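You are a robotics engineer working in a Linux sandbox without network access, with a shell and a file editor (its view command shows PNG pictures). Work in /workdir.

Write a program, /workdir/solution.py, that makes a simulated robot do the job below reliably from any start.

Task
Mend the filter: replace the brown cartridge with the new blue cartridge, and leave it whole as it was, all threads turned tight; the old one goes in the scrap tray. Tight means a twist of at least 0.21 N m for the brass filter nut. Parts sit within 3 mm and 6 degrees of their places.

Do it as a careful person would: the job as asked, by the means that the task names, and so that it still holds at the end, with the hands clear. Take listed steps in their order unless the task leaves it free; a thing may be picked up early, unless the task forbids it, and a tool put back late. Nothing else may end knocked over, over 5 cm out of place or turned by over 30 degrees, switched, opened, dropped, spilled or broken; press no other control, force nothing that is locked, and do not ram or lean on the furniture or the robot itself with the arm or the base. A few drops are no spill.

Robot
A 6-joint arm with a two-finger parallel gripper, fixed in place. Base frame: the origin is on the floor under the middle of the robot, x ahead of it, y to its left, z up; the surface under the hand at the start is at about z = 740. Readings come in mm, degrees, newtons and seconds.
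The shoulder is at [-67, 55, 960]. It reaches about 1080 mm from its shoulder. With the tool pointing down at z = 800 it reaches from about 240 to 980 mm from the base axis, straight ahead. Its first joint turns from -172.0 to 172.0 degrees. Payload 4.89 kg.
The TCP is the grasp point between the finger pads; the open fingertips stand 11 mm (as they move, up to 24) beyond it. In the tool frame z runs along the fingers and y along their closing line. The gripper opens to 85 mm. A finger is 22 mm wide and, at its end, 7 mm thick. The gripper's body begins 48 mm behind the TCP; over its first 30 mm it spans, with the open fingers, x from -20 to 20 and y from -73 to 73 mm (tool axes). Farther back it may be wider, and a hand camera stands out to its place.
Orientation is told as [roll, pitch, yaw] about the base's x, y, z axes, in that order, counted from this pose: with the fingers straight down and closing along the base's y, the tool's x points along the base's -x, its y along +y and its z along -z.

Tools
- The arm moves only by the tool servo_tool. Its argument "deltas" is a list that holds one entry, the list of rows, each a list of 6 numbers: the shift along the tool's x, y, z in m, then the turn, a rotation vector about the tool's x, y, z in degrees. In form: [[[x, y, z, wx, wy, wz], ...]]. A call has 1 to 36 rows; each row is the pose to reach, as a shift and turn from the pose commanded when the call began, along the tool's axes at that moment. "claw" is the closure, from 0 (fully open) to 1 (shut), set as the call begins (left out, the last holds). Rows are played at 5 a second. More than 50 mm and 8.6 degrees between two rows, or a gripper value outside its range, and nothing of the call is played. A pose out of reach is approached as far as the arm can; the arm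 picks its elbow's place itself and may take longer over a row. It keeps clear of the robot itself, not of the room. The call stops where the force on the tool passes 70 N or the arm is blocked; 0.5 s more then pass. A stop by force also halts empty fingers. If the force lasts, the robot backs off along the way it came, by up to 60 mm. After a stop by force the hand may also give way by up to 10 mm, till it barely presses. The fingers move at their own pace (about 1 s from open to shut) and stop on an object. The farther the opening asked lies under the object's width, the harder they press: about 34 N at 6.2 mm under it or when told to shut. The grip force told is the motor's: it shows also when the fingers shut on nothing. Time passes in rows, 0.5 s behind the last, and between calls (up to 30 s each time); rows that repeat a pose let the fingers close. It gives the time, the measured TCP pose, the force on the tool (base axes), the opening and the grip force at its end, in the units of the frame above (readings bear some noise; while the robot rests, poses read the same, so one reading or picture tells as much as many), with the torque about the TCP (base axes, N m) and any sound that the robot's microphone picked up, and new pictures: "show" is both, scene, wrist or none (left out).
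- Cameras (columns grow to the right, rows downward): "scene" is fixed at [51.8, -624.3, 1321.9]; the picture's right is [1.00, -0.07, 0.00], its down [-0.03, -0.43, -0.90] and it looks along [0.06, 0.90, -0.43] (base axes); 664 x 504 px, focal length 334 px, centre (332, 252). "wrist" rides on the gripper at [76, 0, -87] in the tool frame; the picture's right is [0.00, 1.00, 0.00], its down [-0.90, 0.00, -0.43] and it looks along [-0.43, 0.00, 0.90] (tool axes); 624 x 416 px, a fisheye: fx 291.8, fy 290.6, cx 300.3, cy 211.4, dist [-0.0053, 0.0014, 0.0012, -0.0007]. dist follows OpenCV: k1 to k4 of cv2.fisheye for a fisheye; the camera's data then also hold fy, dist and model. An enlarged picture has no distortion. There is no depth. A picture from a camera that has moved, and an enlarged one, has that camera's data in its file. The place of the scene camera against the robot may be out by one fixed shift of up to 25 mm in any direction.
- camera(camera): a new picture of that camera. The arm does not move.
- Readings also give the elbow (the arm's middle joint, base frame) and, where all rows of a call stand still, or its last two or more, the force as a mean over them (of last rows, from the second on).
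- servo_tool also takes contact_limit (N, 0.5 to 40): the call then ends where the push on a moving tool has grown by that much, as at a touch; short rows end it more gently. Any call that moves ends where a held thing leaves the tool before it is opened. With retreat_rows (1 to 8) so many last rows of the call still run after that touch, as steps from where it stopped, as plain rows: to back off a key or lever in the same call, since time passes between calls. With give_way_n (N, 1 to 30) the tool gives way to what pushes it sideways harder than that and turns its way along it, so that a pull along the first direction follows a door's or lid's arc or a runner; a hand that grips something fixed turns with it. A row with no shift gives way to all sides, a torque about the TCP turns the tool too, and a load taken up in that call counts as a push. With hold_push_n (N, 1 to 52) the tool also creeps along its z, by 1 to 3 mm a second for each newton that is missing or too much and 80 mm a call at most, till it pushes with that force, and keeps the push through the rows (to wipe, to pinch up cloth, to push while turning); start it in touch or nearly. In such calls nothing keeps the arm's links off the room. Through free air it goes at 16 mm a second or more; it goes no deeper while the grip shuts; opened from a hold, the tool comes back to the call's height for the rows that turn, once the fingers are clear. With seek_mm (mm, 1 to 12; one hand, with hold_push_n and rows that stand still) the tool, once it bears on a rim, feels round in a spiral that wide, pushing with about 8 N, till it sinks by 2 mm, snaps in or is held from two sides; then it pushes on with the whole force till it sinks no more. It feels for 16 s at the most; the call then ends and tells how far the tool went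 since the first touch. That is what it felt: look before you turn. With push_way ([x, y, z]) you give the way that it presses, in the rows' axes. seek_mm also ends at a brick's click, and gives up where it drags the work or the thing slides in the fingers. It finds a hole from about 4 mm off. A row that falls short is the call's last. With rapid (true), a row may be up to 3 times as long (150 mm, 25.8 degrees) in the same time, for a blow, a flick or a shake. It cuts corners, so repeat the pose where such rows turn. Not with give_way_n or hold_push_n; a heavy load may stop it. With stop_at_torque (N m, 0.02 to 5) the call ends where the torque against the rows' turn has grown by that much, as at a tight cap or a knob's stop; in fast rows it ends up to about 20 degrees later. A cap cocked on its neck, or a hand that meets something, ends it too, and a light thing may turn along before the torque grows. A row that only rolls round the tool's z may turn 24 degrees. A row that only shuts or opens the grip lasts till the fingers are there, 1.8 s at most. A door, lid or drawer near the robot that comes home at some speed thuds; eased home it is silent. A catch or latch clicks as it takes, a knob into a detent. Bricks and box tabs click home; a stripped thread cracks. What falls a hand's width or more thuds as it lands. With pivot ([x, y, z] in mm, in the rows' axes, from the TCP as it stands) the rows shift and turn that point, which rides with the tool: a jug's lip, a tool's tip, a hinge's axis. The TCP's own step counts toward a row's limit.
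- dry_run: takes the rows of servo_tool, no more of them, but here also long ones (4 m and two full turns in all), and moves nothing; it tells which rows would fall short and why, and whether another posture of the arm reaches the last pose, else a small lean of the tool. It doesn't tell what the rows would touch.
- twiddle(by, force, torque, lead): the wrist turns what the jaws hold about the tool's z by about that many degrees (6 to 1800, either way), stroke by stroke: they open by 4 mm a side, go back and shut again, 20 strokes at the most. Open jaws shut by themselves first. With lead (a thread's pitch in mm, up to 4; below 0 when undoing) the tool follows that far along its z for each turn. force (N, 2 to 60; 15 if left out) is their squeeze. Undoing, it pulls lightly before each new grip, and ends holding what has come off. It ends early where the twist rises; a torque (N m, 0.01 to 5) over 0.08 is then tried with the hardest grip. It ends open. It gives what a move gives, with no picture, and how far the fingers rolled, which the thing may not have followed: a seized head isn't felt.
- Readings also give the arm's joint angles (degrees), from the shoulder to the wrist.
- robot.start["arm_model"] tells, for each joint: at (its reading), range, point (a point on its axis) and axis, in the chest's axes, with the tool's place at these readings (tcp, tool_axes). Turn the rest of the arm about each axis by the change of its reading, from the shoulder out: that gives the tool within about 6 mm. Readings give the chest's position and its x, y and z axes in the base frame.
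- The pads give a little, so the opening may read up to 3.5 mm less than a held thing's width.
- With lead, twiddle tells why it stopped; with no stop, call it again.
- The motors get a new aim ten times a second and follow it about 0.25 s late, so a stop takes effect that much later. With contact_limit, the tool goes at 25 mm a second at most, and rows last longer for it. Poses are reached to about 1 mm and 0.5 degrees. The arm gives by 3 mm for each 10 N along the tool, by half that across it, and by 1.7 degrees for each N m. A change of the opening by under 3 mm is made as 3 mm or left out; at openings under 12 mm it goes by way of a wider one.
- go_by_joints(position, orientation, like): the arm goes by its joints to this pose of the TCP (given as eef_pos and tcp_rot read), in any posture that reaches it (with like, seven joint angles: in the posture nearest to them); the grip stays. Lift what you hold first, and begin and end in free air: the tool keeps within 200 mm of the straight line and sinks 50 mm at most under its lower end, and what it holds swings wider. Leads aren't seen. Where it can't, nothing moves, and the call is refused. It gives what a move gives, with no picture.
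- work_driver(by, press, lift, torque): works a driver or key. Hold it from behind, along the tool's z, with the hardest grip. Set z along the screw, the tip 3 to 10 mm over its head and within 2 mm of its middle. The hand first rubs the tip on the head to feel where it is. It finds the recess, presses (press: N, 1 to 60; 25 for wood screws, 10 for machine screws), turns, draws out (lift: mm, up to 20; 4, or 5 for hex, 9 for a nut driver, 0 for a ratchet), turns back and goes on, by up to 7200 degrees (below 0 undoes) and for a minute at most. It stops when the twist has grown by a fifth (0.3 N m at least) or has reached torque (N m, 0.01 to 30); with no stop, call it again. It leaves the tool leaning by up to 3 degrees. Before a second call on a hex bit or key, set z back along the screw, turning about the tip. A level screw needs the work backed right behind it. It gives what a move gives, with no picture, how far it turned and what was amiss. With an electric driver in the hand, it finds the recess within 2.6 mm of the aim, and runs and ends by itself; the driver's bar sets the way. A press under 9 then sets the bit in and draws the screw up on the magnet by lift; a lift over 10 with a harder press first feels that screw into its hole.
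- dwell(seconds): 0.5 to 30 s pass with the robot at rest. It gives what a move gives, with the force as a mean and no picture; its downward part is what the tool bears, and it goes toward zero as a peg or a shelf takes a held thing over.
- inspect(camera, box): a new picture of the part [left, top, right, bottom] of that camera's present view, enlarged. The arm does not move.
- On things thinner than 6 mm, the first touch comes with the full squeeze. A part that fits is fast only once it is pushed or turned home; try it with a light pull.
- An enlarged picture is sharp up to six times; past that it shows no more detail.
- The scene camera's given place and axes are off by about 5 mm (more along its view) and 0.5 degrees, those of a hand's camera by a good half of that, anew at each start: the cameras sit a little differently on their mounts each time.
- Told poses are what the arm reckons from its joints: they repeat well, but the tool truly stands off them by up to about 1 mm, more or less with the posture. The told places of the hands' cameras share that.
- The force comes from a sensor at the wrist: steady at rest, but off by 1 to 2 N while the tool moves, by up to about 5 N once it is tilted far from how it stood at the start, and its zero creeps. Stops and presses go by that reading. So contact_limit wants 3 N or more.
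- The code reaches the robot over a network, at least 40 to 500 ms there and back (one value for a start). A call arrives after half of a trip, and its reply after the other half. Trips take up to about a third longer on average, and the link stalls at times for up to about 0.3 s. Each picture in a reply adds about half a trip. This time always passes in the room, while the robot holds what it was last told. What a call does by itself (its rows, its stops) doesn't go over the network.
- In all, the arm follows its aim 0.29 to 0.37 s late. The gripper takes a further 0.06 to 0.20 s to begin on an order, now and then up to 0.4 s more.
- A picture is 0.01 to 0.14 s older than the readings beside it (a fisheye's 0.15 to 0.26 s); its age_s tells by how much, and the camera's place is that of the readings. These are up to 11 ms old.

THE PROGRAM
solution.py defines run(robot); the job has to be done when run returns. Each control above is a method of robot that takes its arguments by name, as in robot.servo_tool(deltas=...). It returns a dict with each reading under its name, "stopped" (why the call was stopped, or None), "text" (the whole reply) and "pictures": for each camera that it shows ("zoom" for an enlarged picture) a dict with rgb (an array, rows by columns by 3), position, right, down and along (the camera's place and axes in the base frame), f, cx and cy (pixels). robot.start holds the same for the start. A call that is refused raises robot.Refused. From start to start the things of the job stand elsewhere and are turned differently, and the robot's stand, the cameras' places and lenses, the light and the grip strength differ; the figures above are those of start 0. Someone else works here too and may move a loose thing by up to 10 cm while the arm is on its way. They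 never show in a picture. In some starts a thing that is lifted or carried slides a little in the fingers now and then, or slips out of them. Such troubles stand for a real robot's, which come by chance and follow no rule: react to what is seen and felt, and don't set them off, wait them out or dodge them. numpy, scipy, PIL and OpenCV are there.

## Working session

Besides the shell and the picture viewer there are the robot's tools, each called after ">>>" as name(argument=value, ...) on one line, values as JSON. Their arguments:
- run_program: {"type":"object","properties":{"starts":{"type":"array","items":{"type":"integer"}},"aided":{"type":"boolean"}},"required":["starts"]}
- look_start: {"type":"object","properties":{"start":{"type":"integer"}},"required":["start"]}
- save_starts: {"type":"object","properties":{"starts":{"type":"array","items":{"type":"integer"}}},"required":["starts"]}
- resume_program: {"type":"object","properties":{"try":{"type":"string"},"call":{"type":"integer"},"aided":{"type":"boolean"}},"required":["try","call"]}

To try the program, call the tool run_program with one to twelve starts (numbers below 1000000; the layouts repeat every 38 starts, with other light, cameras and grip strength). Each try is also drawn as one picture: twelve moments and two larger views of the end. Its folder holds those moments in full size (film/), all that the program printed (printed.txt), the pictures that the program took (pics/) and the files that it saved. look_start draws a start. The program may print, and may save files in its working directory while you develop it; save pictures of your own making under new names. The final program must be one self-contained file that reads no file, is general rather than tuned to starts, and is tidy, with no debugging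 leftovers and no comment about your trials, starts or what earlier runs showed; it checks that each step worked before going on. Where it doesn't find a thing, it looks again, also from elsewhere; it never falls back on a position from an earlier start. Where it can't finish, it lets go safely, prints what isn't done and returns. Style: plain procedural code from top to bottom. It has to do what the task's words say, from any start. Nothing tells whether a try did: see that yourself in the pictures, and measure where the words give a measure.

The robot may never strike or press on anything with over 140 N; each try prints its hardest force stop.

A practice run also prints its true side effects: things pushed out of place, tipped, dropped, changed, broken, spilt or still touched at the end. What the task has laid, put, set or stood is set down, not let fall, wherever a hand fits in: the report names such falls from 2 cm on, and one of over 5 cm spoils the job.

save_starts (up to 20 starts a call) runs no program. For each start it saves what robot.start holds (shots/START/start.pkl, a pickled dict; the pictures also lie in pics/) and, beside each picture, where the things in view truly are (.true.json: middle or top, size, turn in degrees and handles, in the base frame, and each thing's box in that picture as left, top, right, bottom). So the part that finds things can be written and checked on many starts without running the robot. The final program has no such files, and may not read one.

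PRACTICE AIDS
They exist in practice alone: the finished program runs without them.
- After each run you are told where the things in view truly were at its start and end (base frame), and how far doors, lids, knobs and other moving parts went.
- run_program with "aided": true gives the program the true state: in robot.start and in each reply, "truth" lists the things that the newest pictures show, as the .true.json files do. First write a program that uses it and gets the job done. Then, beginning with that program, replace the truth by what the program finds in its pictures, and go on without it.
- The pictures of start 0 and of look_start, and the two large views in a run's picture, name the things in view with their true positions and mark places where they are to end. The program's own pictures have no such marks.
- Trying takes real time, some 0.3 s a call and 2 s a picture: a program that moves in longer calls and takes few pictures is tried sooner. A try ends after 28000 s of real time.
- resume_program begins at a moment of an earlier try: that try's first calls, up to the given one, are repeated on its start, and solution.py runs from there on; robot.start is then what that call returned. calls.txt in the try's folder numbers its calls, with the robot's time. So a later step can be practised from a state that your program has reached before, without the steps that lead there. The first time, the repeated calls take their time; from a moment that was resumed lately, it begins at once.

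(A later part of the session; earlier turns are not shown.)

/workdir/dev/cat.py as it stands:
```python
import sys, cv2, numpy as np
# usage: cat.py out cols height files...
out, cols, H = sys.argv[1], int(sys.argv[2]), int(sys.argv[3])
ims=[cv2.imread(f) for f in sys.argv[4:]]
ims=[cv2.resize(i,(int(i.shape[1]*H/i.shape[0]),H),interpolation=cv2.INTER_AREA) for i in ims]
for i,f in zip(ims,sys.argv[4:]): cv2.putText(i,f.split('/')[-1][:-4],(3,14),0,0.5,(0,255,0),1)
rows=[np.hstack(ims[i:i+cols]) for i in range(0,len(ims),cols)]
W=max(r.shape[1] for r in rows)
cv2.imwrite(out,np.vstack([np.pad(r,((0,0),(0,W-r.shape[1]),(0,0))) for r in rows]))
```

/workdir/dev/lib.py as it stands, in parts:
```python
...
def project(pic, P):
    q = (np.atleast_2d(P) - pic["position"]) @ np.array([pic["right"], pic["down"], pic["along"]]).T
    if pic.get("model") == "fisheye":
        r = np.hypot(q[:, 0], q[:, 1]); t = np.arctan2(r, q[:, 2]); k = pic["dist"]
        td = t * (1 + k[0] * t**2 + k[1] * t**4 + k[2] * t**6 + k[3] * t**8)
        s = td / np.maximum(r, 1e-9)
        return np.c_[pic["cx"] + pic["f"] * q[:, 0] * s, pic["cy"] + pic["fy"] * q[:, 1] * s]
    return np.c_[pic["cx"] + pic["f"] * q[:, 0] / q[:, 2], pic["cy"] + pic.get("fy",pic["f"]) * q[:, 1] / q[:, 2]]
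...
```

>>> resume_program(try="008_start1", call=124, aided=true)

```text
start 1: the program ran to its end; ended at 449 s after 88 calls; force stops 0; side effects: none; picture: runs/009_start1/film.png
truly, at the start (base frame, mm): blue cartridge middle [653.0, -146.0, 777.0], turned 44.0 degrees; strainer disc middle [735.0, 0.0, 867.0], turned -90.0 degrees; clear filter bowl middle [735.0, 0.0, 828.0], turned -90.0 degrees; brass filter nut middle [735.0, 0.0, 888.0], turned -90.0 degrees; brown cartridge middle [735.0, 0.0, 822.0], turned -90.0 degrees; scrap top [735.0, -350.0, 744.0], turned -90.0 degrees
truly, at the end (base frame, mm): blue cartridge middle [736.0, 0.0, 822.0], turned 44.0 degrees; strainer disc middle [736.0, 0.0, 867.0], turned -90.0 degrees; clear filter bowl middle [734.0, 1.0, 828.0], turned -91.0 degrees; brass filter nut middle [735.0, 0.0, 888.0], turned 120.0 degrees; brown cartridge middle [734.0, -350.0, 781.0], turned -89.0 degrees; scrap top [735.0, -350.0, 744.0], turned -90.0 degrees; leaflet middle [959.0, 73.0, 873.0], turned -106.0 degrees; scrap tray middle [735.0, -350.0, 752.0], turned -90.0 degrees
 [0.01, 0.07, 0.0] gap 41.7 0.0 
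roll t 421.8 p [734.9, 0.8, 907.8] [0.1, -0.1, 149.9] e [-0.68  0.02  0.68] [ 0.09 -0.05 -0.  ] F [0.78, -0.13, -0.12] T [0.0, 0.13, 0.01] gap 41.7 0.1 
grip t 423.8 p [735.0, 0.9, 908.0] [0.1, -0.1, 149.9] e [-0.58  0.12  0.88] [ 0.09 -0.05 -0.  ] F [0.92, 0.07, 0.13] T [0.02, 0.14, -0.02] gap 31.6 35.2 
roll t 425.4 p [734.9, 0.9, 907.2] [0.0, -0.1, 78.6] e [0. 0. 0.] [0. 0. 0.] F [1.0, 0.2, -0.2] T [0.0, 0.12, -0.07] gap 30.4 31.2 STOP stopped in row 6: the torque grew by the amount asked; the c
      truth [('brass fi', [735.0, 0.0, 888.0], 149.0, 0)]
roll t 428.1 p [734.9, 0.9, 907.2] [0.1, -0.1, 75.7] e [0. 0. 0.] [0.02 0.09 0.1 ] F [0.48, -0.29, -0.4] T [0.04, 0.05, 0.06] gap 30.4 30.9 
roll t 429.9 p [734.9, 0.9, 907.2] [0.1, -0.1, 72.9] e [0. 0. 0.] [0.03 0.09 0.3 ] F [0.47, -0.4, -2.79] T [0.04, 0.12, 0.07] gap 30.4 30.7 
roll t 431.6 p [734.9, 0.9, 907.2] [0.1, -0.1, 69.8] e [0. 0. 0.] [0.03 0.08 0.2 ] F [0.0, -0.3, -3.14] T [0.02, 0.0, 0.1] gap 30.4 30.6 
roll t 433.3 p [734.9, 0.9, 907.1] [0.1, -0.1, 66.9] e [ 0.   0.  -0.1] [0.03 0.07 0.3 ] F [-0.03, -0.14, -3.37] T [0.0, 0.12, 0.12] gap 30.4 31.4 
roll t 434.9 p [734.9, 0.9, 907.1] [0.1, -0.1, 63.7] e [ 0.   0.  -0.1] [0.04 0.06 0.1 ] F [-0.03, -0.31, -2.75] T [-0.07, -0.02, 0.14] gap 30.4 30.8 
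roll t 436.6 p [734.9, 0.9, 907.1] [0.1, -0.1, 61.1] e [ 0.   0.  -0.1] [0.04 0.06 0.5 ] F [0.05, -0.39, -3.25] T [0.09, 0.11, 0.19] gap 30.4 30.7 
roll t 438.3 p [734.9, 0.9, 907.1] [0.1, -0.1, 58.1] e [ 0.   0.  -0.1] [0.04 0.05 0.5 ] F [0.18, -0.25, -3.22] T [0.03, 0.14, 0.26] gap 30.4 30.1 
roll t 440.0 p [734.9, 0.9, 907.1] [0.2, -0.1, 54.9] e [ 0.   0.  -0.1] [0.1  0.13 0.3 ] F [-0.1, -0.06, -3.24] T [-0.12, -0.21, 0.2] gap 30.4 30.2 
roll t 441.7 p [734.9, 0.9, 907.1] [0.2, -0.1, 52.1] e [ 0.   0.  -0.1] [0.1  0.11 0.5 ] F [0.22, -0.14, -3.33] T [0.0, 0.28, 0.34] gap 30.4 30.4 
roll t 443.4 p [734.9, 0.9, 907.1] [0.2, -0.1, 49.2] e [ 0.   0.  -0.1] [0.11 0.1  0.6 ] F [0.53, -0.29, -3.1] T [0.03, 0.38, 0.37] gap 30.4 30.5 
roll t 445.1 p [734.9, 0.9, 907.1] [0.2, -0.1, 46.5] e [ 0.   0.  -0.1] [0.11 0.09 0.9 ] F [0.38, -0.35, -3.11] T [-0.22, -0.07, 0.41] gap 30.4 30.8 
grip t 447.6 p [734.9, 0.9, 907.9] [0.2, -0.1, 45.4] e [0.  0.  0.7] [ 0.11  0.09 -0.2 ] F [0.95, -0.37, -1.22] T [0.1, 0.18, 0.01] gap 50.7 0.1 
move t 449.1 p [734.6, 0.8, 960.6] [0.2, -0.1, 45.4] e [-0.4 -0.1  0.6] [ 0.11  0.09 -0.2 ] F [0.57, -0.25, -0.29] T [0.02, 0.14, -0.02] gap 50.7 0.0
```

```bash
cd /workdir; D=$(ls -d runs/* | tail -1); echo $D; grep -v '^move' $D/printed.txt | sed -e 's/ e \[.*\] F/ F/' | cut -c1-250; ls $D/pics | grep png | tr '\n' ' '; tail -1 $D/calls.txt
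```

```text
runs/009_start1
 t 244.8 p [733.4, 1.1, 984.9] [0.1, -15.0, 0.1] F [-0.29, -0.46, -1.71] T [0.07, -0.09, 0.03] gap 41.0 34.9 
try [1.5, 0, 0] t 247.8 p [735.2, 0.4, 970.8] [0.1, -15.0, 0.1] F [-0.9, -0.4, -2.0] T [0.05, -0.13, 0.02] gap 41.0 35.5 STOP stopped in row 5: the force on the tool changed by as much a
try [0, 1.5, 0] t 251.9 p [735.8, 2.3, 971.2] [-0.4, -15.0, 0.2] F [-0.4, -1.1, -1.7] T [0.14, -0.06, 0.04] gap 41.0 35.3 STOP stopped in row 5: the force on the tool changed by as much a
try [0, 2.5, 0] t 256.2 p [735.2, 2.4, 970.7] [-0.2, -14.9, 0.1] F [-1.4, -2.0, -1.0] T [0.05, 0.03, 0.04] gap 41.0 34.5 STOP stopped in row 5: the force on the tool changed by as much a
try [3.5, 0, 0] t 260.2 p [739.2, 2.0, 972.6] [0.5, -15.1, -0.1] F [-0.1, -0.8, -0.6] T [0.08, -0.04, 0.05] gap 41.0 35.3 STOP stopped in row 4: the force on the tool changed by as much a
seek t 271.6 p [734.4, 1.0, 892.3] [-0.3, -14.0, 0.1] F [-0.51, -0.88, 0.28] T [0.16, 0.0, 0.06] gap 41.0 34.8 
      ['the tool went since the first touch: [-4.5, -1.0, -80.2]']
      truth [('blue car', [735.0, 0.0, 855.0], 44.0, 1)]
down t 274.9 p [734.1, 1.1, 930.2] [-0.2, -15.5, 0.1] F [-0.52, -0.74, -2.05] T [0.12, -0.08, 0.04] gap 41.0 34.7 
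down t 277.6 p [734.2, 0.8, 900.3] [-0.2, -15.5, 0.1] F [-0.33, -1.01, -1.22] T [0.15, 0.0, 0.05] gap 41.0 34.9 
down t 280.8 p [734.3, 1.0, 858.4] [-0.2, -15.5, 0.1] F [-0.2, -1.2, -0.6] T [0.14, 0.0, 0.05] gap 41.0 34.8 STOP stopped in row 13: the force on the tool changed by as much 
grip t 282.7 p [734.3, 1.1, 858.5] [-0.2, -15.5, 0.1] F [-0.21, -1.09, -0.33] T [0.14, -0.01, 0.06] gap 64.0 0.1 
      truth [('blue car', [736.0, 0.0, 822.0], 44.0, 0)]
grip t 290.4 p [580.0, 60.0, 765.7] [0.1, 0.3, -0.2] F [0.86, -0.47, 0.14] T [0.04, 0.13, 0.01] gap 44.1 35.1 
disc on t 299.6 p [735.8, 0.4, 885.1] [0.1, 0.3, -0.2] F [0.6, -1.2, 0.1] T [0.17, 0.06, 0.02] gap 44.1 35.2 STOP stopped in row 23: the force on the tool changed by as much 
grip t 301.2 p [735.8, 0.4, 885.1] [0.1, 0.3, -0.2] F [0.43, -0.9, 0.03] T [0.15, 0.05, 0.01] gap 64.0 0.0 
grip t 309.2 p [580.3, 155.9, 836.2] [-0.1, -15.1, 0.0] F [-0.43, -1.01, -0.47] T [0.14, -0.04, 0.07] gap 58.1 35.3 
bowl on t 318.9 p [734.7, 1.1, 900.2] [-0.1, -15.1, 0.0] F [-0.67, -0.85, -0.9] T [0.08, -0.06, 0.04] gap 58.1 35.4 
bowl on t 322.9 p [735.0, 1.2, 872.3] [-0.1, -15.1, 0.0] F [-0.9, -0.6, 0.7] T [0.06, -0.05, 0.04] gap 58.1 35.4 STOP stopped in row 17: the force on the tool changed by as much 
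grip t 324.8 p [735.0, 1.2, 872.3] [-0.1, -15.1, 0.0] F [-0.75, -0.7, 0.03] T [0.09, -0.08, 0.04] gap 85.0 0.0 
      truth [('clear fi', [734.0, 1.0, 828.0], -91.0, 0)]
grip t 332.3 p [578.8, -29.8, 766.0] [0.0, -0.1, 0.0] F [0.86, -0.62, 0.36] T [0.1, 0.11, 0.01] gap 30.4 30.7 
roll t 339.1 p [735.2, 0.8, 929.7] [0.1, -0.1, 149.9] F [0.69, -0.58, -0.67] T [0.13, 0.08, 0.01] gap 30.4 31.1 
nut on t 341.6 p [735.6, 0.8, 914.4] [0.2, -0.1, 149.9] F [0.6, -0.5, 0.1] T [0.07, 0.06, 0.02] gap 30.4 30.6 STOP stopped in row 10: the force on the tool changed by as much 
roll t 345.7 p [735.6, 1.3, 913.5] [0.1, 0.1, -150.3] F [3.93, 0.88, -0.91] T [0.13, 0.11, 0.04] gap 30.4 30.7 
grip t 347.2 p [734.3, 0.6, 913.4] [0.1, 0.1, -150.1] F [1.22, 0.06, -0.25] T [0.04, 0.08, 0.01] gap 42.5 0.0 
roll t 351.4 p [734.8, 0.5, 913.8] [0.0, -0.3, 150.1] F [0.38, -0.19, -0.32] T [0.0, 0.08, 0.01] gap 42.5 0.1 
grip t 353.4 p [735.0, 0.8, 914.0] [-0.1, -0.3, 150.1] F [0.69, 0.2, -0.39] T [0.08, 0.05, 0.01] gap 31.6 35.1 
roll t 357.4 p [735.2, 1.0, 913.3] [0.0, 0.0, -149.9] F [0.55, -0.31, 0.18] T [0.02, 0.05, 0.01] gap 31.6 35.2 
grip t 359.1 p [735.2, 1.0, 913.3] [0.0, 0.0, -149.9] F [0.48, -0.23, -0.08] T [0.02, 0.04, 0.01] gap 42.5 0.0 
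roll t 363.2 p [734.9, 0.5, 913.4] [0.0, -0.1, 150.0] F [0.34, 0.1, -0.42] T [0.01, 0.03, 0.0] gap 42.5 0.2 
grip t 365.1 p [735.1, 0.8, 913.6] [0.0, -0.1, 150.0] F [0.59, 0.77, 0.56] T [-0.02, 0.09, 0.01] gap 31.6 34.8 
roll t 369.2 p [735.0, 0.9, 912.4] [0.0, -0.1, -150.4] F [0.48, -0.11, 2.67] T [0.09, 0.06, 0.03] gap 31.6 35.0 
grip t 370.7 p [734.8, 0.9, 911.9] [0.0, -0.1, -149.9] F [0.64, -0.4, 0.49] T [0.09, 0.1, 0.01] gap 42.5 0.0 
roll t 374.8 p [734.9, 0.7, 912.2] [-0.3, 0.0, 150.2] F [0.75, -0.28, 0.05] T [0.06, 0.08, 0.01] gap 42.5 0.0 
grip t 376.5 p [735.0, 0.7, 912.3] [-0.3, 0.0, 150.1] F [0.75, -0.33, 0.03] T [0.06, 0.09, 0.0] gap 30.4 27.9 
roll t 380.6 p [735.2, 0.7, 911.0] [-0.1, -0.1, -150.2] F [0.88, -0.35, 0.29] T [0.03, 0.08, -0.01] gap 30.4 28.1 
grip t 382.2 p [735.2, 0.7, 911.0] [-0.1, -0.1, -150.2] F [0.54, -0.42, -0.21] T [0.08, 0.09, 0.02] gap 41.7 0.1 
roll t 386.3 p [734.9, 0.9, 910.4] [-0.1, -0.2, 150.0] F [0.66, -0.05, -0.57] T [0.01, 0.1, 0.0] gap 41.7 0.1 
grip t 388.0 p [734.9, 1.0, 910.6] [-0.1, -0.2, 149.9] F [0.63, 0.14, -0.53] T [0.02, 0.07, 0.01] gap 31.6 34.7 
roll t 392.5 p [734.7, 0.8, 909.6] [0.0, -0.1, -150.1] F [0.73, -0.23, -0.31] T [0.08, 0.13, -0.03] gap 31.6 35.1 
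grip t 394.2 p [734.7, 0.7, 909.6] [0.0, -0.1, -150.1] F [0.96, -0.37, -0.49] T [0.07, 0.18, 0.0] gap 42.5 0.0 
roll t 398.3 p [734.5, 0.7, 909.6] [-0.2, 0.0, 150.1] F [0.57, -0.12, -0.12] T [-0.03, 0.08, 0.01] gap 42.5 0.0 
grip t 400.0 p [734.7, 0.8, 909.7] [-0.1, -0.2, 150.1] F [0.52, 0.08, -0.15] T [0.08, 0.03, 0.03] gap 31.6 34.6 
roll t 404.1 p [734.7, 0.9, 908.5] [0.0, -0.1, -149.9] F [0.45, 0.11, -0.3] T [-0.01, 0.09, -0.03] gap 31.6 35.1 
grip t 405.6 p [734.7, 0.9, 908.5] [0.0, -0.1, -149.9] F [0.52, 0.0, -0.6] T [0.06, 0.07, 0.0] gap 42.5 0.0 
roll t 409.6 p [734.7, 0.9, 908.6] [-0.1, -0.2, 150.0] F [1.01, -0.36, -0.24] T [0.02, 0.16, 0.0] gap 42.5 0.1 
grip t 411.9 p [734.8, 1.0, 908.6] [-0.2, -0.2, 149.9] F [0.92, -0.22, -0.18] T [0.05, 0.06, 0.01] gap 30.4 28.0 
roll t 416.0 p [734.9, 0.9, 907.6] [-0.1, 0.0, -150.2] F [0.79, -0.21, -0.34] T [0.08, 0.14, -0.03] gap 30.4 28.0 
grip t 417.7 p [734.9, 0.9, 907.6] [-0.1, 0.0, -150.1] F [0.7, -0.15, -0.37] T [0.01, 0.07, 0.0] gap 41.7 0.0 
roll t 421.8 p [734.9, 0.8, 907.8] [0.1, -0.1, 149.9] F [0.78, -0.13, -0.12] T [0.0, 0.13, 0.01] gap 41.7 0.1 
grip t 423.8 p [735.0, 0.9, 908.0] [0.1, -0.1, 149.9] F [0.92, 0.07, 0.13] T [0.02, 0.14, -0.02] gap 31.6 35.2 
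roll t 425.4 p [734.9, 0.9, 907.2] [0.0, -0.1, 78.6] F [1.0, 0.2, -0.2] T [0.0, 0.12, -0.07] gap 30.4 31.2 STOP stopped in row 6: the torque grew by the amount asked; the c
      truth [('brass fi', [735.0, 0.0, 888.0], 149.0, 0)]
roll t 428.1 p [734.9, 0.9, 907.2] [0.1, -0.1, 75.7] F [0.48, -0.29, -0.4] T [0.04, 0.05, 0.06] gap 30.4 30.9 
roll t 429.9 p [734.9, 0.9, 907.2] [0.1, -0.1, 72.9] F [0.47, -0.4, -2.79] T [0.04, 0.12, 0.07] gap 30.4 30.7 
roll t 431.6 p [734.9, 0.9, 907.2] [0.1, -0.1, 69.8] F [0.0, -0.3, -3.14] T [0.02, 0.0, 0.1] gap 30.4 30.6 
roll t 433.3 p [734.9, 0.9, 907.1] [0.1, -0.1, 66.9] F [-0.03, -0.14, -3.37] T [0.0, 0.12, 0.12] gap 30.4 31.4 
roll t 434.9 p [734.9, 0.9, 907.1] [0.1, -0.1, 63.7] F [-0.03, -0.31, -2.75] T [-0.07, -0.02, 0.14] gap 30.4 30.8 
roll t 436.6 p [734.9, 0.9, 907.1] [0.1, -0.1, 61.1] F [0.05, -0.39, -3.25] T [0.09, 0.11, 0.19] gap 30.4 30.7 
roll t 438.3 p [734.9, 0.9, 907.1] [0.1, -0.1, 58.1] F [0.18, -0.25, -3.22] T [0.03, 0.14, 0.26] gap 30.4 30.1 
roll t 440.0 p [734.9, 0.9, 907.1] [0.2, -0.1, 54.9] F [-0.1, -0.06, -3.24] T [-0.12, -0.21, 0.2] gap 30.4 30.2 
roll t 441.7 p [734.9, 0.9, 907.1] [0.2, -0.1, 52.1] F [0.22, -0.14, -3.33] T [0.0, 0.28, 0.34] gap 30.4 30.4 
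roll t 443.4 p [734.9, 0.9, 907.1] [0.2, -0.1, 49.2] F [0.53, -0.29, -3.1] T [0.03, 0.38, 0.37] gap 30.4 30.5 
roll t 445.1 p [734.9, 0.9, 907.1] [0.2, -0.1, 46.5] F [0.38, -0.35, -3.11] T [-0.22, -0.07, 0.41] gap 30.4 30.8 
grip t 447.6 p [734.9, 0.9, 907.9] [0.2, -0.1, 45.4] F [0.95, -0.37, -1.22] T [0.1, 0.18, 0.01] gap 50.7 0.1 
174_wrist.png 175_zoom.png 182_zoom.png 203_zoom.png 244_zoom.png 212 449.1 s servo_tool
```

```bash
cd /workdir; python3 dev/cat.py dev/v.png 3 624 runs/008_start1/pics/{153,159}_zoom.png runs/009_start1/pics/244_zoom.png; cat runs/008_start1/pics/{153,159}_zoom.json
```

```text
{"position": [556.3, -146.6, 963.8], "right": [-0.0042, 1.0, 0.0003], "down": [0.7589, 0.0029, 0.6512], "along": [0.6512, 0.003, -0.7589], "f": 1019.5, "cx": 313.2, "cy": 543.9, "age_s": 0.191}{"position": [637.2, 0.6, 1048.5], "right": [-0.0044, 1.0, 0.0011], "down": [0.7592, 0.0026, 0.6507], "along": [0.6507, 0.0036, -0.7593], "f": 637.2, "cx": 312.7, "cy": 207.4, "age_s": 0.179}
```

View /workdir/dev/v.png

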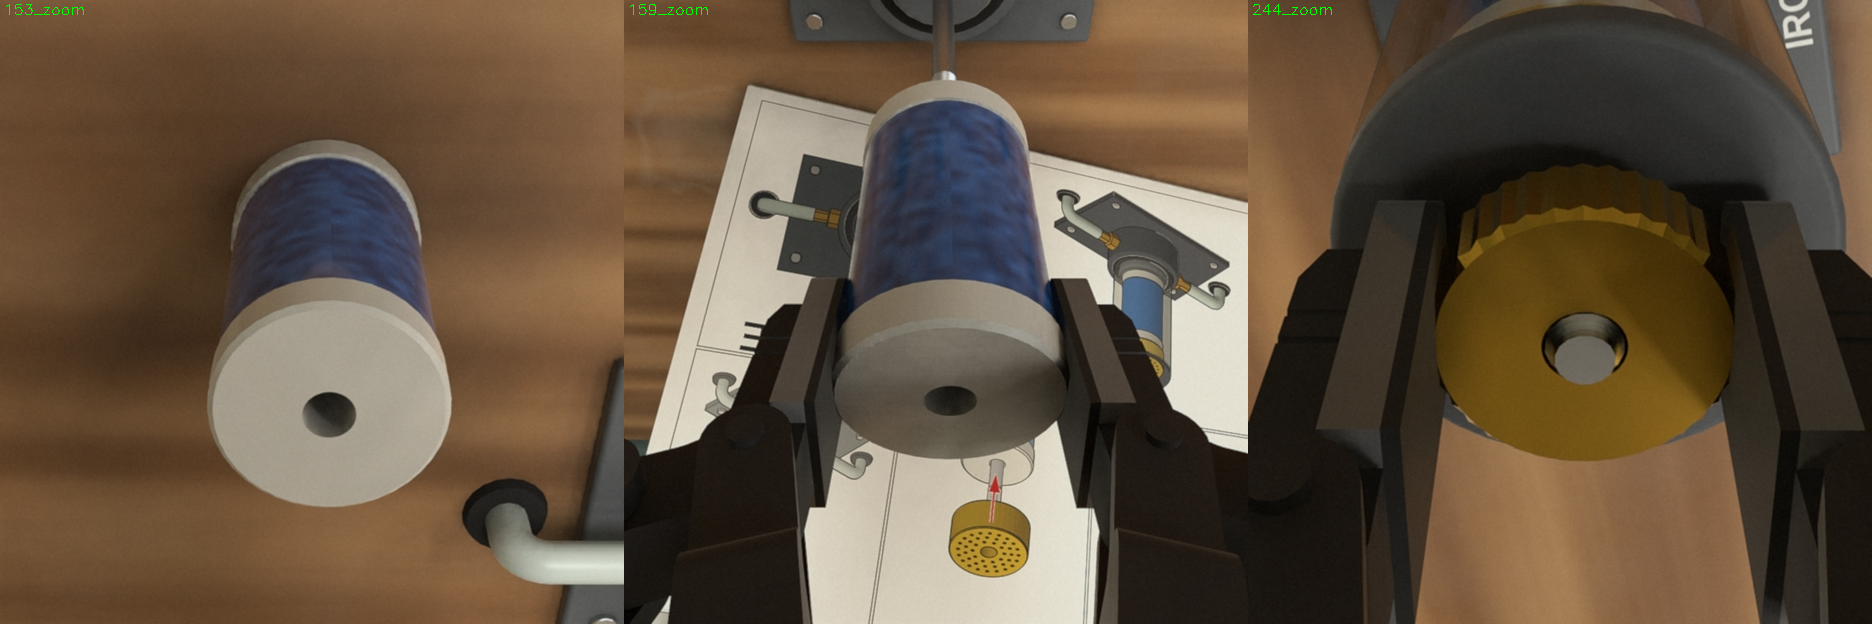

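```bash
cd /workdir; cat > dev/col.py <<'E'
import pickle, json, numpy as np, cv2, sys
sys.path.insert(0,'dev')
from lib import project
def truth(s):
    th={}
    for c in ('scene','wrist'):
        for t in json.load(open(f'shots/{s}/pics/000_{c}.true.json'))['things']: th[t['name']]=t
    return th
if __name__=='__main__':
  tiles=[]
  for s in range(40):
    d=pickle.load(open(f'shots/{s}/start.pkl','rb')); th=truth(s)
    F=np.array(th['clear filter bowl']['centre'])
    for c in ('scene',):
        p=d['pictures'][c]; u,v=project(p,F)[0]
        im=cv2.getRectSubPix(p['rgb'],(130,90),(float(u)+20,float(v)))
        im=cv2.resize(im,None,fx=2,fy=2,interpolation=cv2.INTER_CUBIC)
        cv2.putText(im,str(s),(3,14),0,0.5,(0,255,0),1)
        tiles.append(im[:,:,::-1])
  tiles+= [tiles[0]*0]*2
  cv2.imwrite('dev/v.png',np.vstack([np.hstack(tiles[i:i+7]) for i in range(0,42,7)]))
E
python3 dev/col.py
```

```text
(no output)
```

View /workdir/dev/v.png

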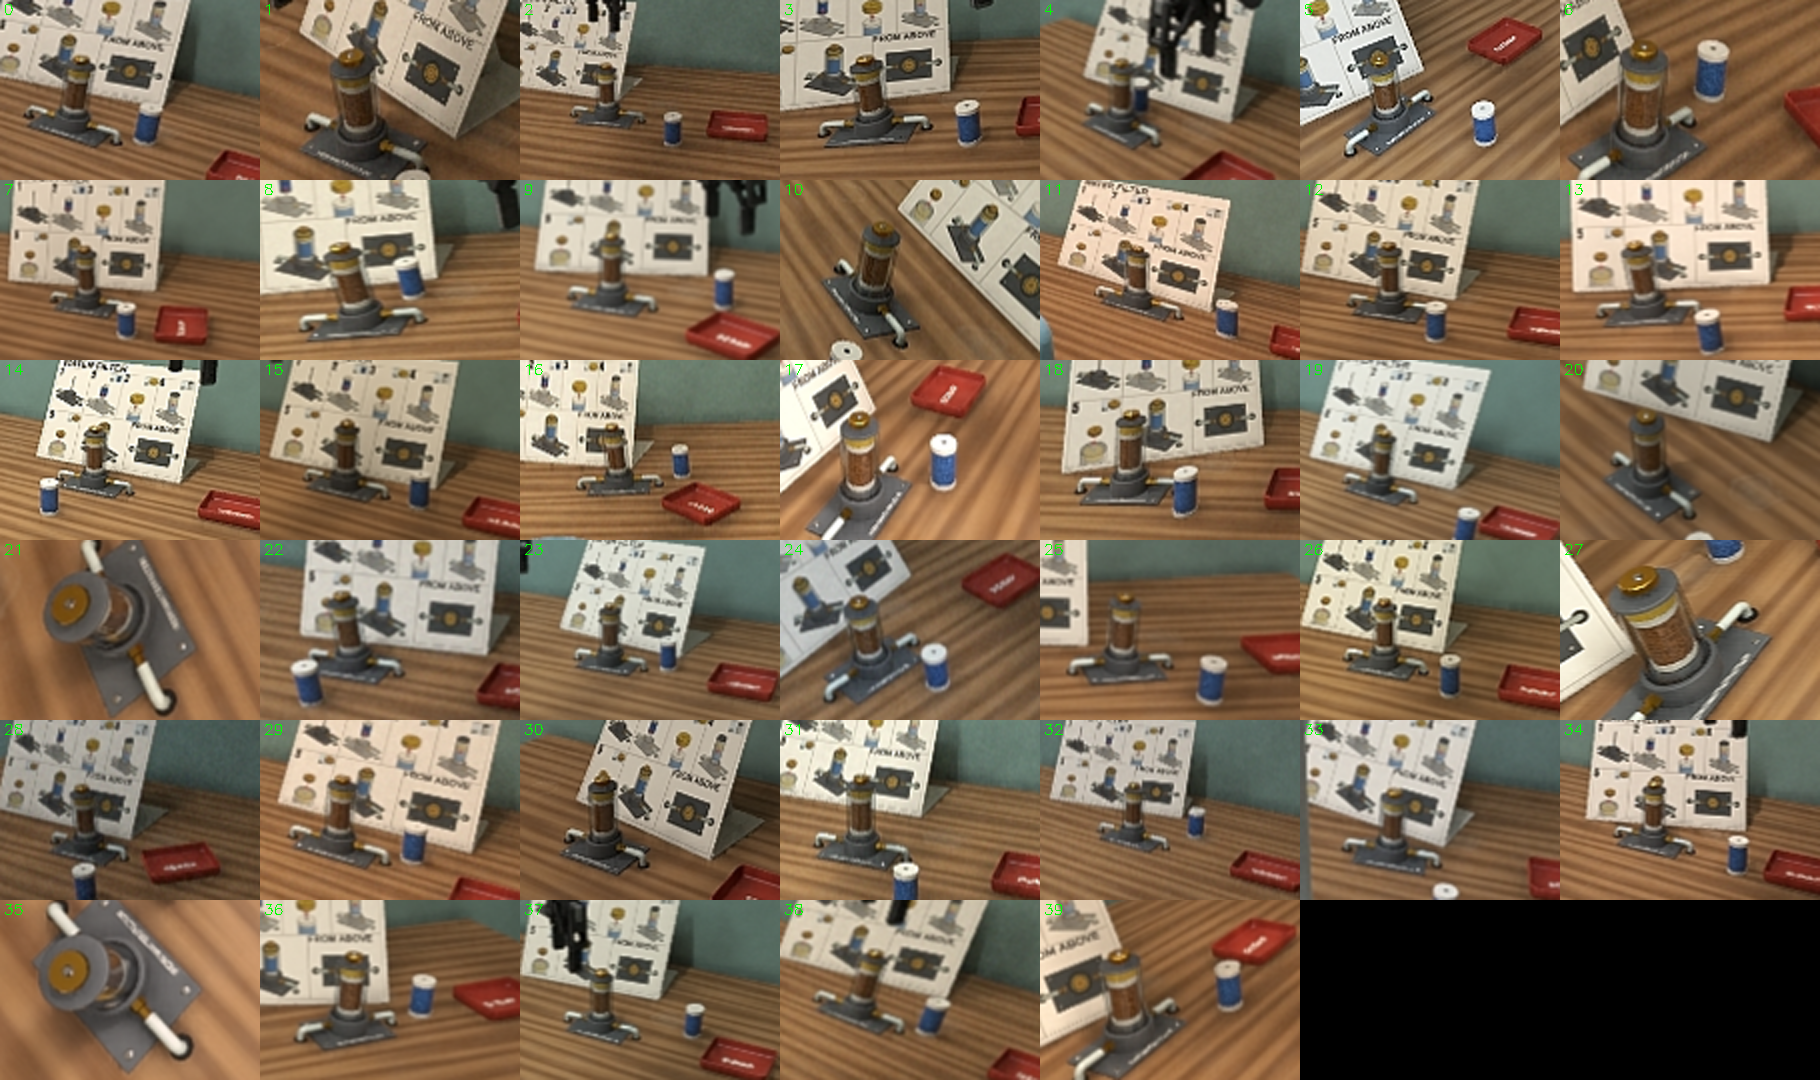

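```bash
cd /workdir; cat > dev/col2.py <<'E'
import pickle, json, numpy as np, cv2, sys
sys.path.insert(0,'dev')
from lib import project
from col import truth
np.set_printoptions(precision=2,suppress=True,linewidth=200)
def hsv(c): 
    return cv2.cvtColor(np.float32(c).reshape(-1,1,3)/255,cv2.COLOR_RGB2HSV).reshape(-1,3)
out={}
for s in range(40):
    d=pickle.load(open(f'shots/{s}/start.pkl','rb')); th=truth(s)
    F=np.array(th['clear filter bowl']['centre']); y=np.radians(th['clear filter bowl']['yaw'])
    ex=np.array([np.cos(y),np.sin(y),0]); ey=np.array([-np.sin(y),np.cos(y),0]); F0=np.r_[F[:2],0]
    B=np.array(th['blue cartridge']['centre']); T=np.array(th['scrap']['top'])
    g=np.array([[a,b,0] for a in np.linspace(-1,1,7) for b in np.linspace(-1,1,7)])
    pts={'wood':F0+[0,0,740]-ey*200-ex*100+g*80,'grey':F0+[0,0,755]+g*20,'blue':B+g[:,[0,2,1]]*8,'red':T+g*35}
    for c in ('scene','wrist'):
        p=d['pictures'][c]
        for k,P in pts.items():
            uv=np.round(project(p,P)).astype(int); h,w=p['rgb'].shape[:2]
            if (uv<0).any() or (uv[:,0]>=w).any() or (uv[:,1]>=h).any(): continue
            m=np.median(p['rgb'][uv[:,1],uv[:,0]],axis=0)
            v=hsv(m)[0]
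            if v[2]<0.2: continue
            if k=='red' and v[0]>180: v[0]-=360
            out.setdefault((c,k),[]).append(v)
for k,v in out.items():
    v=np.array(v); print(k,len(v),'H',np.percentile(v[:,0],[0,10,50,90,100]),'S',np.percentile(v[:,1],[0,10,50,90,100]),'V',np.percentile(v[:,2],[0,10,50,90,100]))
im=lambda f:cv2.imread('runs/008_start1/pics/'+f)[:,:,::-1]
for n,f,(x,y) in [('nut',"100_zoom.png",(300,400)),('nutside',"100_zoom.png",(350,160)),('wood',"100_zoom.png",(100,100)),('disc',"134_zoom.png",(330,165)),('discside',"134_zoom.png",(330,125)),('disc held',"126_zoom.png",(300,400)),('cap',"118_zoom.png",(300,460)),('white',"153_zoom.png",(300,460))]:
    print(n,hsv(np.median(im(f)[y-4:y+4,x-4:x+4].reshape(-1,3),axis=0))[0])
E
python3 dev/col2.py
```

```text
('scene', 'wood') 38 H [25.81 27.09 28.9  31.29 35.  ] S [0.31 0.45 0.52 0.56 0.58] V [0.42 0.51 0.58 0.66 0.76]
('scene', 'grey') 33 H [ 20.    26.17  43.64 199.2  300.  ] S [0.02 0.04 0.12 0.22 0.32] V [0.2  0.21 0.27 0.33 0.42]
('scene', 'blue') 36 H [ 21.82  29.09 217.69 225.7  308.57] S [0.06 0.14 0.43 0.56 0.62] V [0.2  0.25 0.36 0.56 0.91]
('scene', 'red') 40 H [5.32 6.83 7.62 8.77 9.51] S [0.62 0.68 0.72 0.75 0.77] V [0.41 0.47 0.55 0.64 0.7 ]
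('wrist', 'wood') 37 H [25.23 26.91 28.62 32.12 33.8 ] S [0.42 0.44 0.51 0.55 0.58] V [0.38 0.54 0.62 0.72 0.8 ]
('wrist', 'grey') 35 H [ 10.    16.48  30.   168.   340.  ] S [0.01 0.02 0.12 0.25 0.4 ] V [0.22 0.24 0.3  0.35 0.37]
('wrist', 'blue') 37 H [ 10.    29.59 216.   220.   228.26] S [0.05 0.08 0.49 0.56 0.58] V [0.23 0.35 0.5  0.79 0.89]
('wrist', 'red') 37 H [ 5.77  6.8   7.61  8.72 14.21] S [0.53 0.68 0.72 0.74 0.77] V [0.37 0.52 0.64 0.71 0.87]
nut [36.    0.88  0.47]
nutside [30.59  0.88  0.34]
wood [28.    0.52  0.45]
disc [45.53  0.77  0.72]
discside [42.06  0.8   0.47]
disc held [39.26  0.75  0.42]
cap [42.86  0.06  0.24]
white [40.8   0.15  0.65]
```

```bash
cd /workdir; cat > dev/vis.py <<'E'
import numpy as np, cv2, json
from scipy.spatial.transform import Rotation
UP = np.array([0.0, 0.0, 1.0])
def unit(v): return v / np.linalg.norm(v, axis=-1, keepdims=True)
def turn(rotvec): return Rotation.from_rotvec(rotvec).as_matrix()
def load(path):
    p=json.load(open(path+'.json')); p['rgb']=cv2.imread(path+'.png')[:,:,::-1].copy(); return p
def make_view(pic, mount=np.zeros(6)):
    axes = Rotation.from_matrix(np.array([pic["right"], pic["down"], pic["along"]], float)).as_matrix()
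    v=dict(pic); v['eye']=np.array(pic["position"],float)+mount[:3]@axes; v['axes']=turn(mount[3:]).T@axes
    v['smooth']=cv2.GaussianBlur(pic['rgb'].astype(np.float32),(0,0),1.0)
    return v
def project(view, points):
    q = (points - view["eye"]) @ view["axes"].T
    if view.get("model") == "fisheye":
        r = np.hypot(q[..., 0], q[..., 1]); t = np.arctan2(r, q[..., 2])
        scale = t * np.polyval(np.r_[view["dist"][::-1], 1.0], t * t) / np.maximum(r, 1e-9)
    else:
        scale = 1 / np.maximum(q[..., 2], 1e-3)
    return np.stack([view["cx"] + view["f"] * q[..., 0] * scale, view["cy"] + view.get("fy", view["f"]) * q[..., 1] * scale], -1)
def sample(view, image, points):
    uv = np.clip(project(view, points), -10, 5000).astype(np.float32) - 0.5
    flat=uv.reshape(-1,2); n=len(flat); flat=np.pad(flat,((0,-n%1000),(0,0))).reshape(-1,1000,2)
    out = cv2.remap(image, flat, None, cv2.INTER_LINEAR, borderMode=cv2.BORDER_CONSTANT)
    return out.reshape((-1,)+image.shape[2:])[:n].reshape(uv.shape[:-1]+image.shape[2:])
def outline(view, edges, top, axis):
    toward = view["eye"] - top
    toward = unit(toward - axis * (toward @ axis)); side = np.cross(axis, toward)
    P,N,T,I=[],[],[],[]
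    for i,(radius, depth, middle, half, bulge) in enumerate(edges):
        a = np.radians(middle + half * np.linspace(-1, 1, 28))[:, None]
        out = np.cos(a) * toward + np.sin(a) * side
        p = top - depth * axis + radius * out
        t = np.cross(axis, out)
        n = unit(np.cross(t, p - view["eye"])); n *= np.sign(np.sum(n * out, 1))[:, None]
        P.append(p + bulge * n); N.append(n); T.append(t); I+= [i]*28
    return np.vstack(P), np.vstack(N), np.vstack(T), np.array(I)
def edge_offsets(view, P,N,T, reach):
    s = np.arange(-reach, reach + 0.01, 0.05)
    pts = P[:, None, None] + s[None, :, None, None] * N[:, None, None] + np.array([-.3,0,.3])[None, None, :, None] * T[:, None, None]
    c = sample(view, view["smooth"], pts).mean(2)
    g = np.linalg.norm(c[:, 6:] - c[:, :-6], axis=2) / (c.mean((1, 2))[:, None] + 20)
    s=s[3:-3]
    k = np.argmax(g * np.exp(-0.5 * (s / (0.7*reach)) ** 2), 1)
    return s[k], g[np.arange(len(k)), k]
E
cat > dev/prof.py <<'E'
import sys; sys.path.insert(0,'dev')
from vis import *
from scipy.optimize import least_squares
np.set_printoptions(precision=2,suppress=True,linewidth=200)
E_={'nut':[(4.4,0,0,174,0),(14.3,0,180,75,0),(15,11,0,60,0)],
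    'disc':[(4.5,0,0,174,0),(21,1,180,95,1),(21,15,0,70,1),(21.3,0,0,70,0)],
    'bowl':[(4.6,0,0,174,0),(27.5,1.5,180,95,1.5),(28,4,0,65,1)],
    'cart':[(4.5,0,0,174,0),(20,1,180,95,1),(21,8,0,60,0),(20,67,0,60,0),(20,74,0,60,1)]}
D='runs/008_start1/pics/'
obs=[('nut',D+'100_zoom',[579.3,-29.5,755]),('nut','runs/006_start1/pics/090_zoom',[734.8,-.5,933]),('nut','runs/004_start1/pics/007_zoom',[735,.9,896]),
 ('bowl',D+'104_zoom',[735,.9,881]),('bowl',D+'107_zoom',[735,1.5,881]),('bowl',D+'110_zoom',[735,1.6,1013.3]),('bowl',D+'118_zoom',[579.7,150.3,845]),
 ('disc',D+'121_zoom',[735,.9,875]),('disc',D+'126_zoom',[735,0,925.6]),('disc',D+'134_zoom',[580,59.5,756]),
 ('cart',D+'137_zoom',[735,.9,859]),('cart',D+'142_zoom',[735,1.1,985.8]),('cart',D+'153_zoom',[653,-146,815]),('cart',D+'159_zoom',[734,.9,985.5])]
pics=[load(o[1]) for o in obs]
mount=np.zeros(6); tops=[np.array(o[2],float) for o in obs]; tops0=[t.copy() for t in tops]
E_={k:np.array(v,float) for k,v in E_.items()}
for it,reach in enumerate([4,3,2,1.5,1,0.8,0.6,.6]):
    data=[]
    for (name,_,_),pic,top in zip(obs,pics,tops):
        v=make_view(pic,mount); P,N,T,I=outline(v,E_[name],top,UP)
        s,g=edge_offsets(v,P,N,T,reach)
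        Q=(P+s[:,None]*N-v['eye'])@v['axes'].T; Nc=unit(np.cross(T@v['axes'].T,Q)); Nc*=np.sign(np.sum(Nc*(N@v['axes'].T),1))[:,None]
        data.append((Nc,g>0.04,I,s))
    keys=list(E_)
    def unpack(x):
        m=x[:6]; tp=x[6:6+3*len(obs)].reshape(-1,3); k=6+3*len(obs); E={}
        for n in keys:
            e=E_[n].copy(); e[:,:2]+=x[k:k+2*len(e)].reshape(-1,2); k+=2*len(e); E[n]=e
        return m,tp,E,x[6+3*len(obs):]
    def res(x):
        m,tp,E,de=unpack(x); r=[]
        for (name,_,_),pic,top,(Nc,ok,I,s) in zip(obs,pics,tp,data):
            ax=Rotation.from_matrix(np.array([pic["right"], pic["down"], pic["along"]])).as_matrix()
            v={'eye':np.array(pic['position'])+m[:3]@ax,'axes':turn(m[3:]).T@ax}
            P,N,T,I=outline(v,E[name],top,UP)
            r.append(np.sum(((P-v['eye'])@v['axes'].T)*Nc,1)*ok/0.15)
        r.append(((tp-np.array(tops0))/[.4,.4,.25]).ravel()*1); r.append(de/(0.01 if it<2 else 0.5)); r+= [[E[n][0,1]/0.02] for n in keys]
        return np.concatenate(r)
    x0=np.r_[mount,np.ravel(tops),np.zeros(sum(2*len(e) for e in E_.values()))]
    x=least_squares(res,x0,loss='cauchy',f_scale=max(1,reach*2),x_scale='jac',max_nfev=12).x
    mount,tops,E_,_=unpack(x)
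print(mount[:3],np.degrees(mount[3:])); 
for k in E_: print(k,E_[k][:,:2].tolist())
tiles=[]
for (name,f,t0),pic,top,(Nc,ok,I,s) in zip(obs,pics,tops,data):
    print(name,f[-8:],top-t0,[f'{np.median(s[I==i]):.2f}/{np.mean((abs(s[I==i])<.2)&ok[I==i]):.1f}' for i in range(I.max()+1)])
    v=make_view(pic,mount); P,N,T,I=outline(v,E_[name],top,UP); im=pic['rgb'][:,:,::-1].copy()
    for u in project(v,P): cv2.circle(im,(int(u[0]),int(u[1])),1,(0,255,0),-1)
    tiles.append(im)
cv2.imwrite('dev/v.png',np.vstack([np.hstack([tiles[i] for i in r]) for r in ([0,1,5],[6,8,13])]))
E
time python3 dev/prof.py
```

```text
[-1.93 -0.55  1.22] [ 0.2  -0.17  0.05]
nut [[4.326873896812368, 0.0004037171839366402], [15.176250168460214, 0.18494956526594514], [15.849028392232224, 9.0672893680893]]
disc [[4.630007544469449, 0.00047089360588654775], [21.0039243671431, 0.9641317225696737], [21.06974696724695, 15.35789328119254], [22.074171117823184, 0.43008710237047315]]
bowl [[4.6414951636794335, -0.0006779338152776852], [27.430313777319576, 1.6514275906207276], [28.097254200907955, 4.32874602985993]]
cart [[4.597488090220757, -0.00047727241430090304], [19.922158703820653, 1.279113926530165], [21.02078350971782, 9.022036929140002], [19.900153731400636, 66.73931524082394], [20.096899507144297, 74.03764629993127]]
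nut 100_zoom [ 0.02 -0.11 -0.87] ['0.00/1.0', '0.00/1.0', '0.00/1.0']
nut 090_zoom [-0.08 -0.01 -0.06] ['0.00/1.0', '0.00/0.9', '0.00/1.0']
nut 007_zoom [-0.28  0.06  0.11] ['-0.10/0.8', '0.05/0.8', '0.03/1.0']
bowl 104_zoom [-0.33 -0.24  0.48] ['-0.15/0.3', '0.00/1.0', '0.00/1.0']
bowl 107_zoom [ 0.06 -0.14  0.01] ['0.05/0.8', '0.00/0.9', '0.00/1.0']
bowl 110_zoom [0.2  0.13 0.07] ['0.05/0.9', '0.00/1.0', '0.00/0.9']
bowl 118_zoom [ 0.09  0.32 -0.16] ['0.05/1.0', '0.00/1.0', '0.00/1.0']
disc 121_zoom [-0.4   0.04  0.08] ['0.00/0.5', '0.00/1.0', '0.00/0.9', '0.00/1.0']
disc 126_zoom [ 0.1  -0.12 -0.03] ['0.00/1.0', '0.00/0.8', '0.00/1.0', '0.00/1.0']
disc 134_zoom [-0.26 -0.25 -0.14] ['0.00/1.0', '0.00/1.0', '0.00/1.0', '0.00/1.0']
cart 137_zoom [-0.33 -0.34  0.08] ['0.05/0.7', '0.05/0.9', '0.00/1.0', '0.00/1.0', '0.00/1.0']
cart 142_zoom [0.2  0.15 0.11] ['0.00/1.0', '0.00/0.9', '0.00/1.0', '0.00/1.0', '0.00/1.0']
cart 153_zoom [0.3  0.22 0.06] ['0.00/1.0', '0.03/1.0', '0.00/1.0', '0.00/1.0', '0.00/1.0']
cart 159_zoom [ 0.5   0.3  -0.45] ['0.00/1.0', '0.00/0.8', '0.00/1.0', '0.00/1.0', '0.00/1.0']
real	0m33.458s
user	0m37.989s
sys	0m0.299s
```

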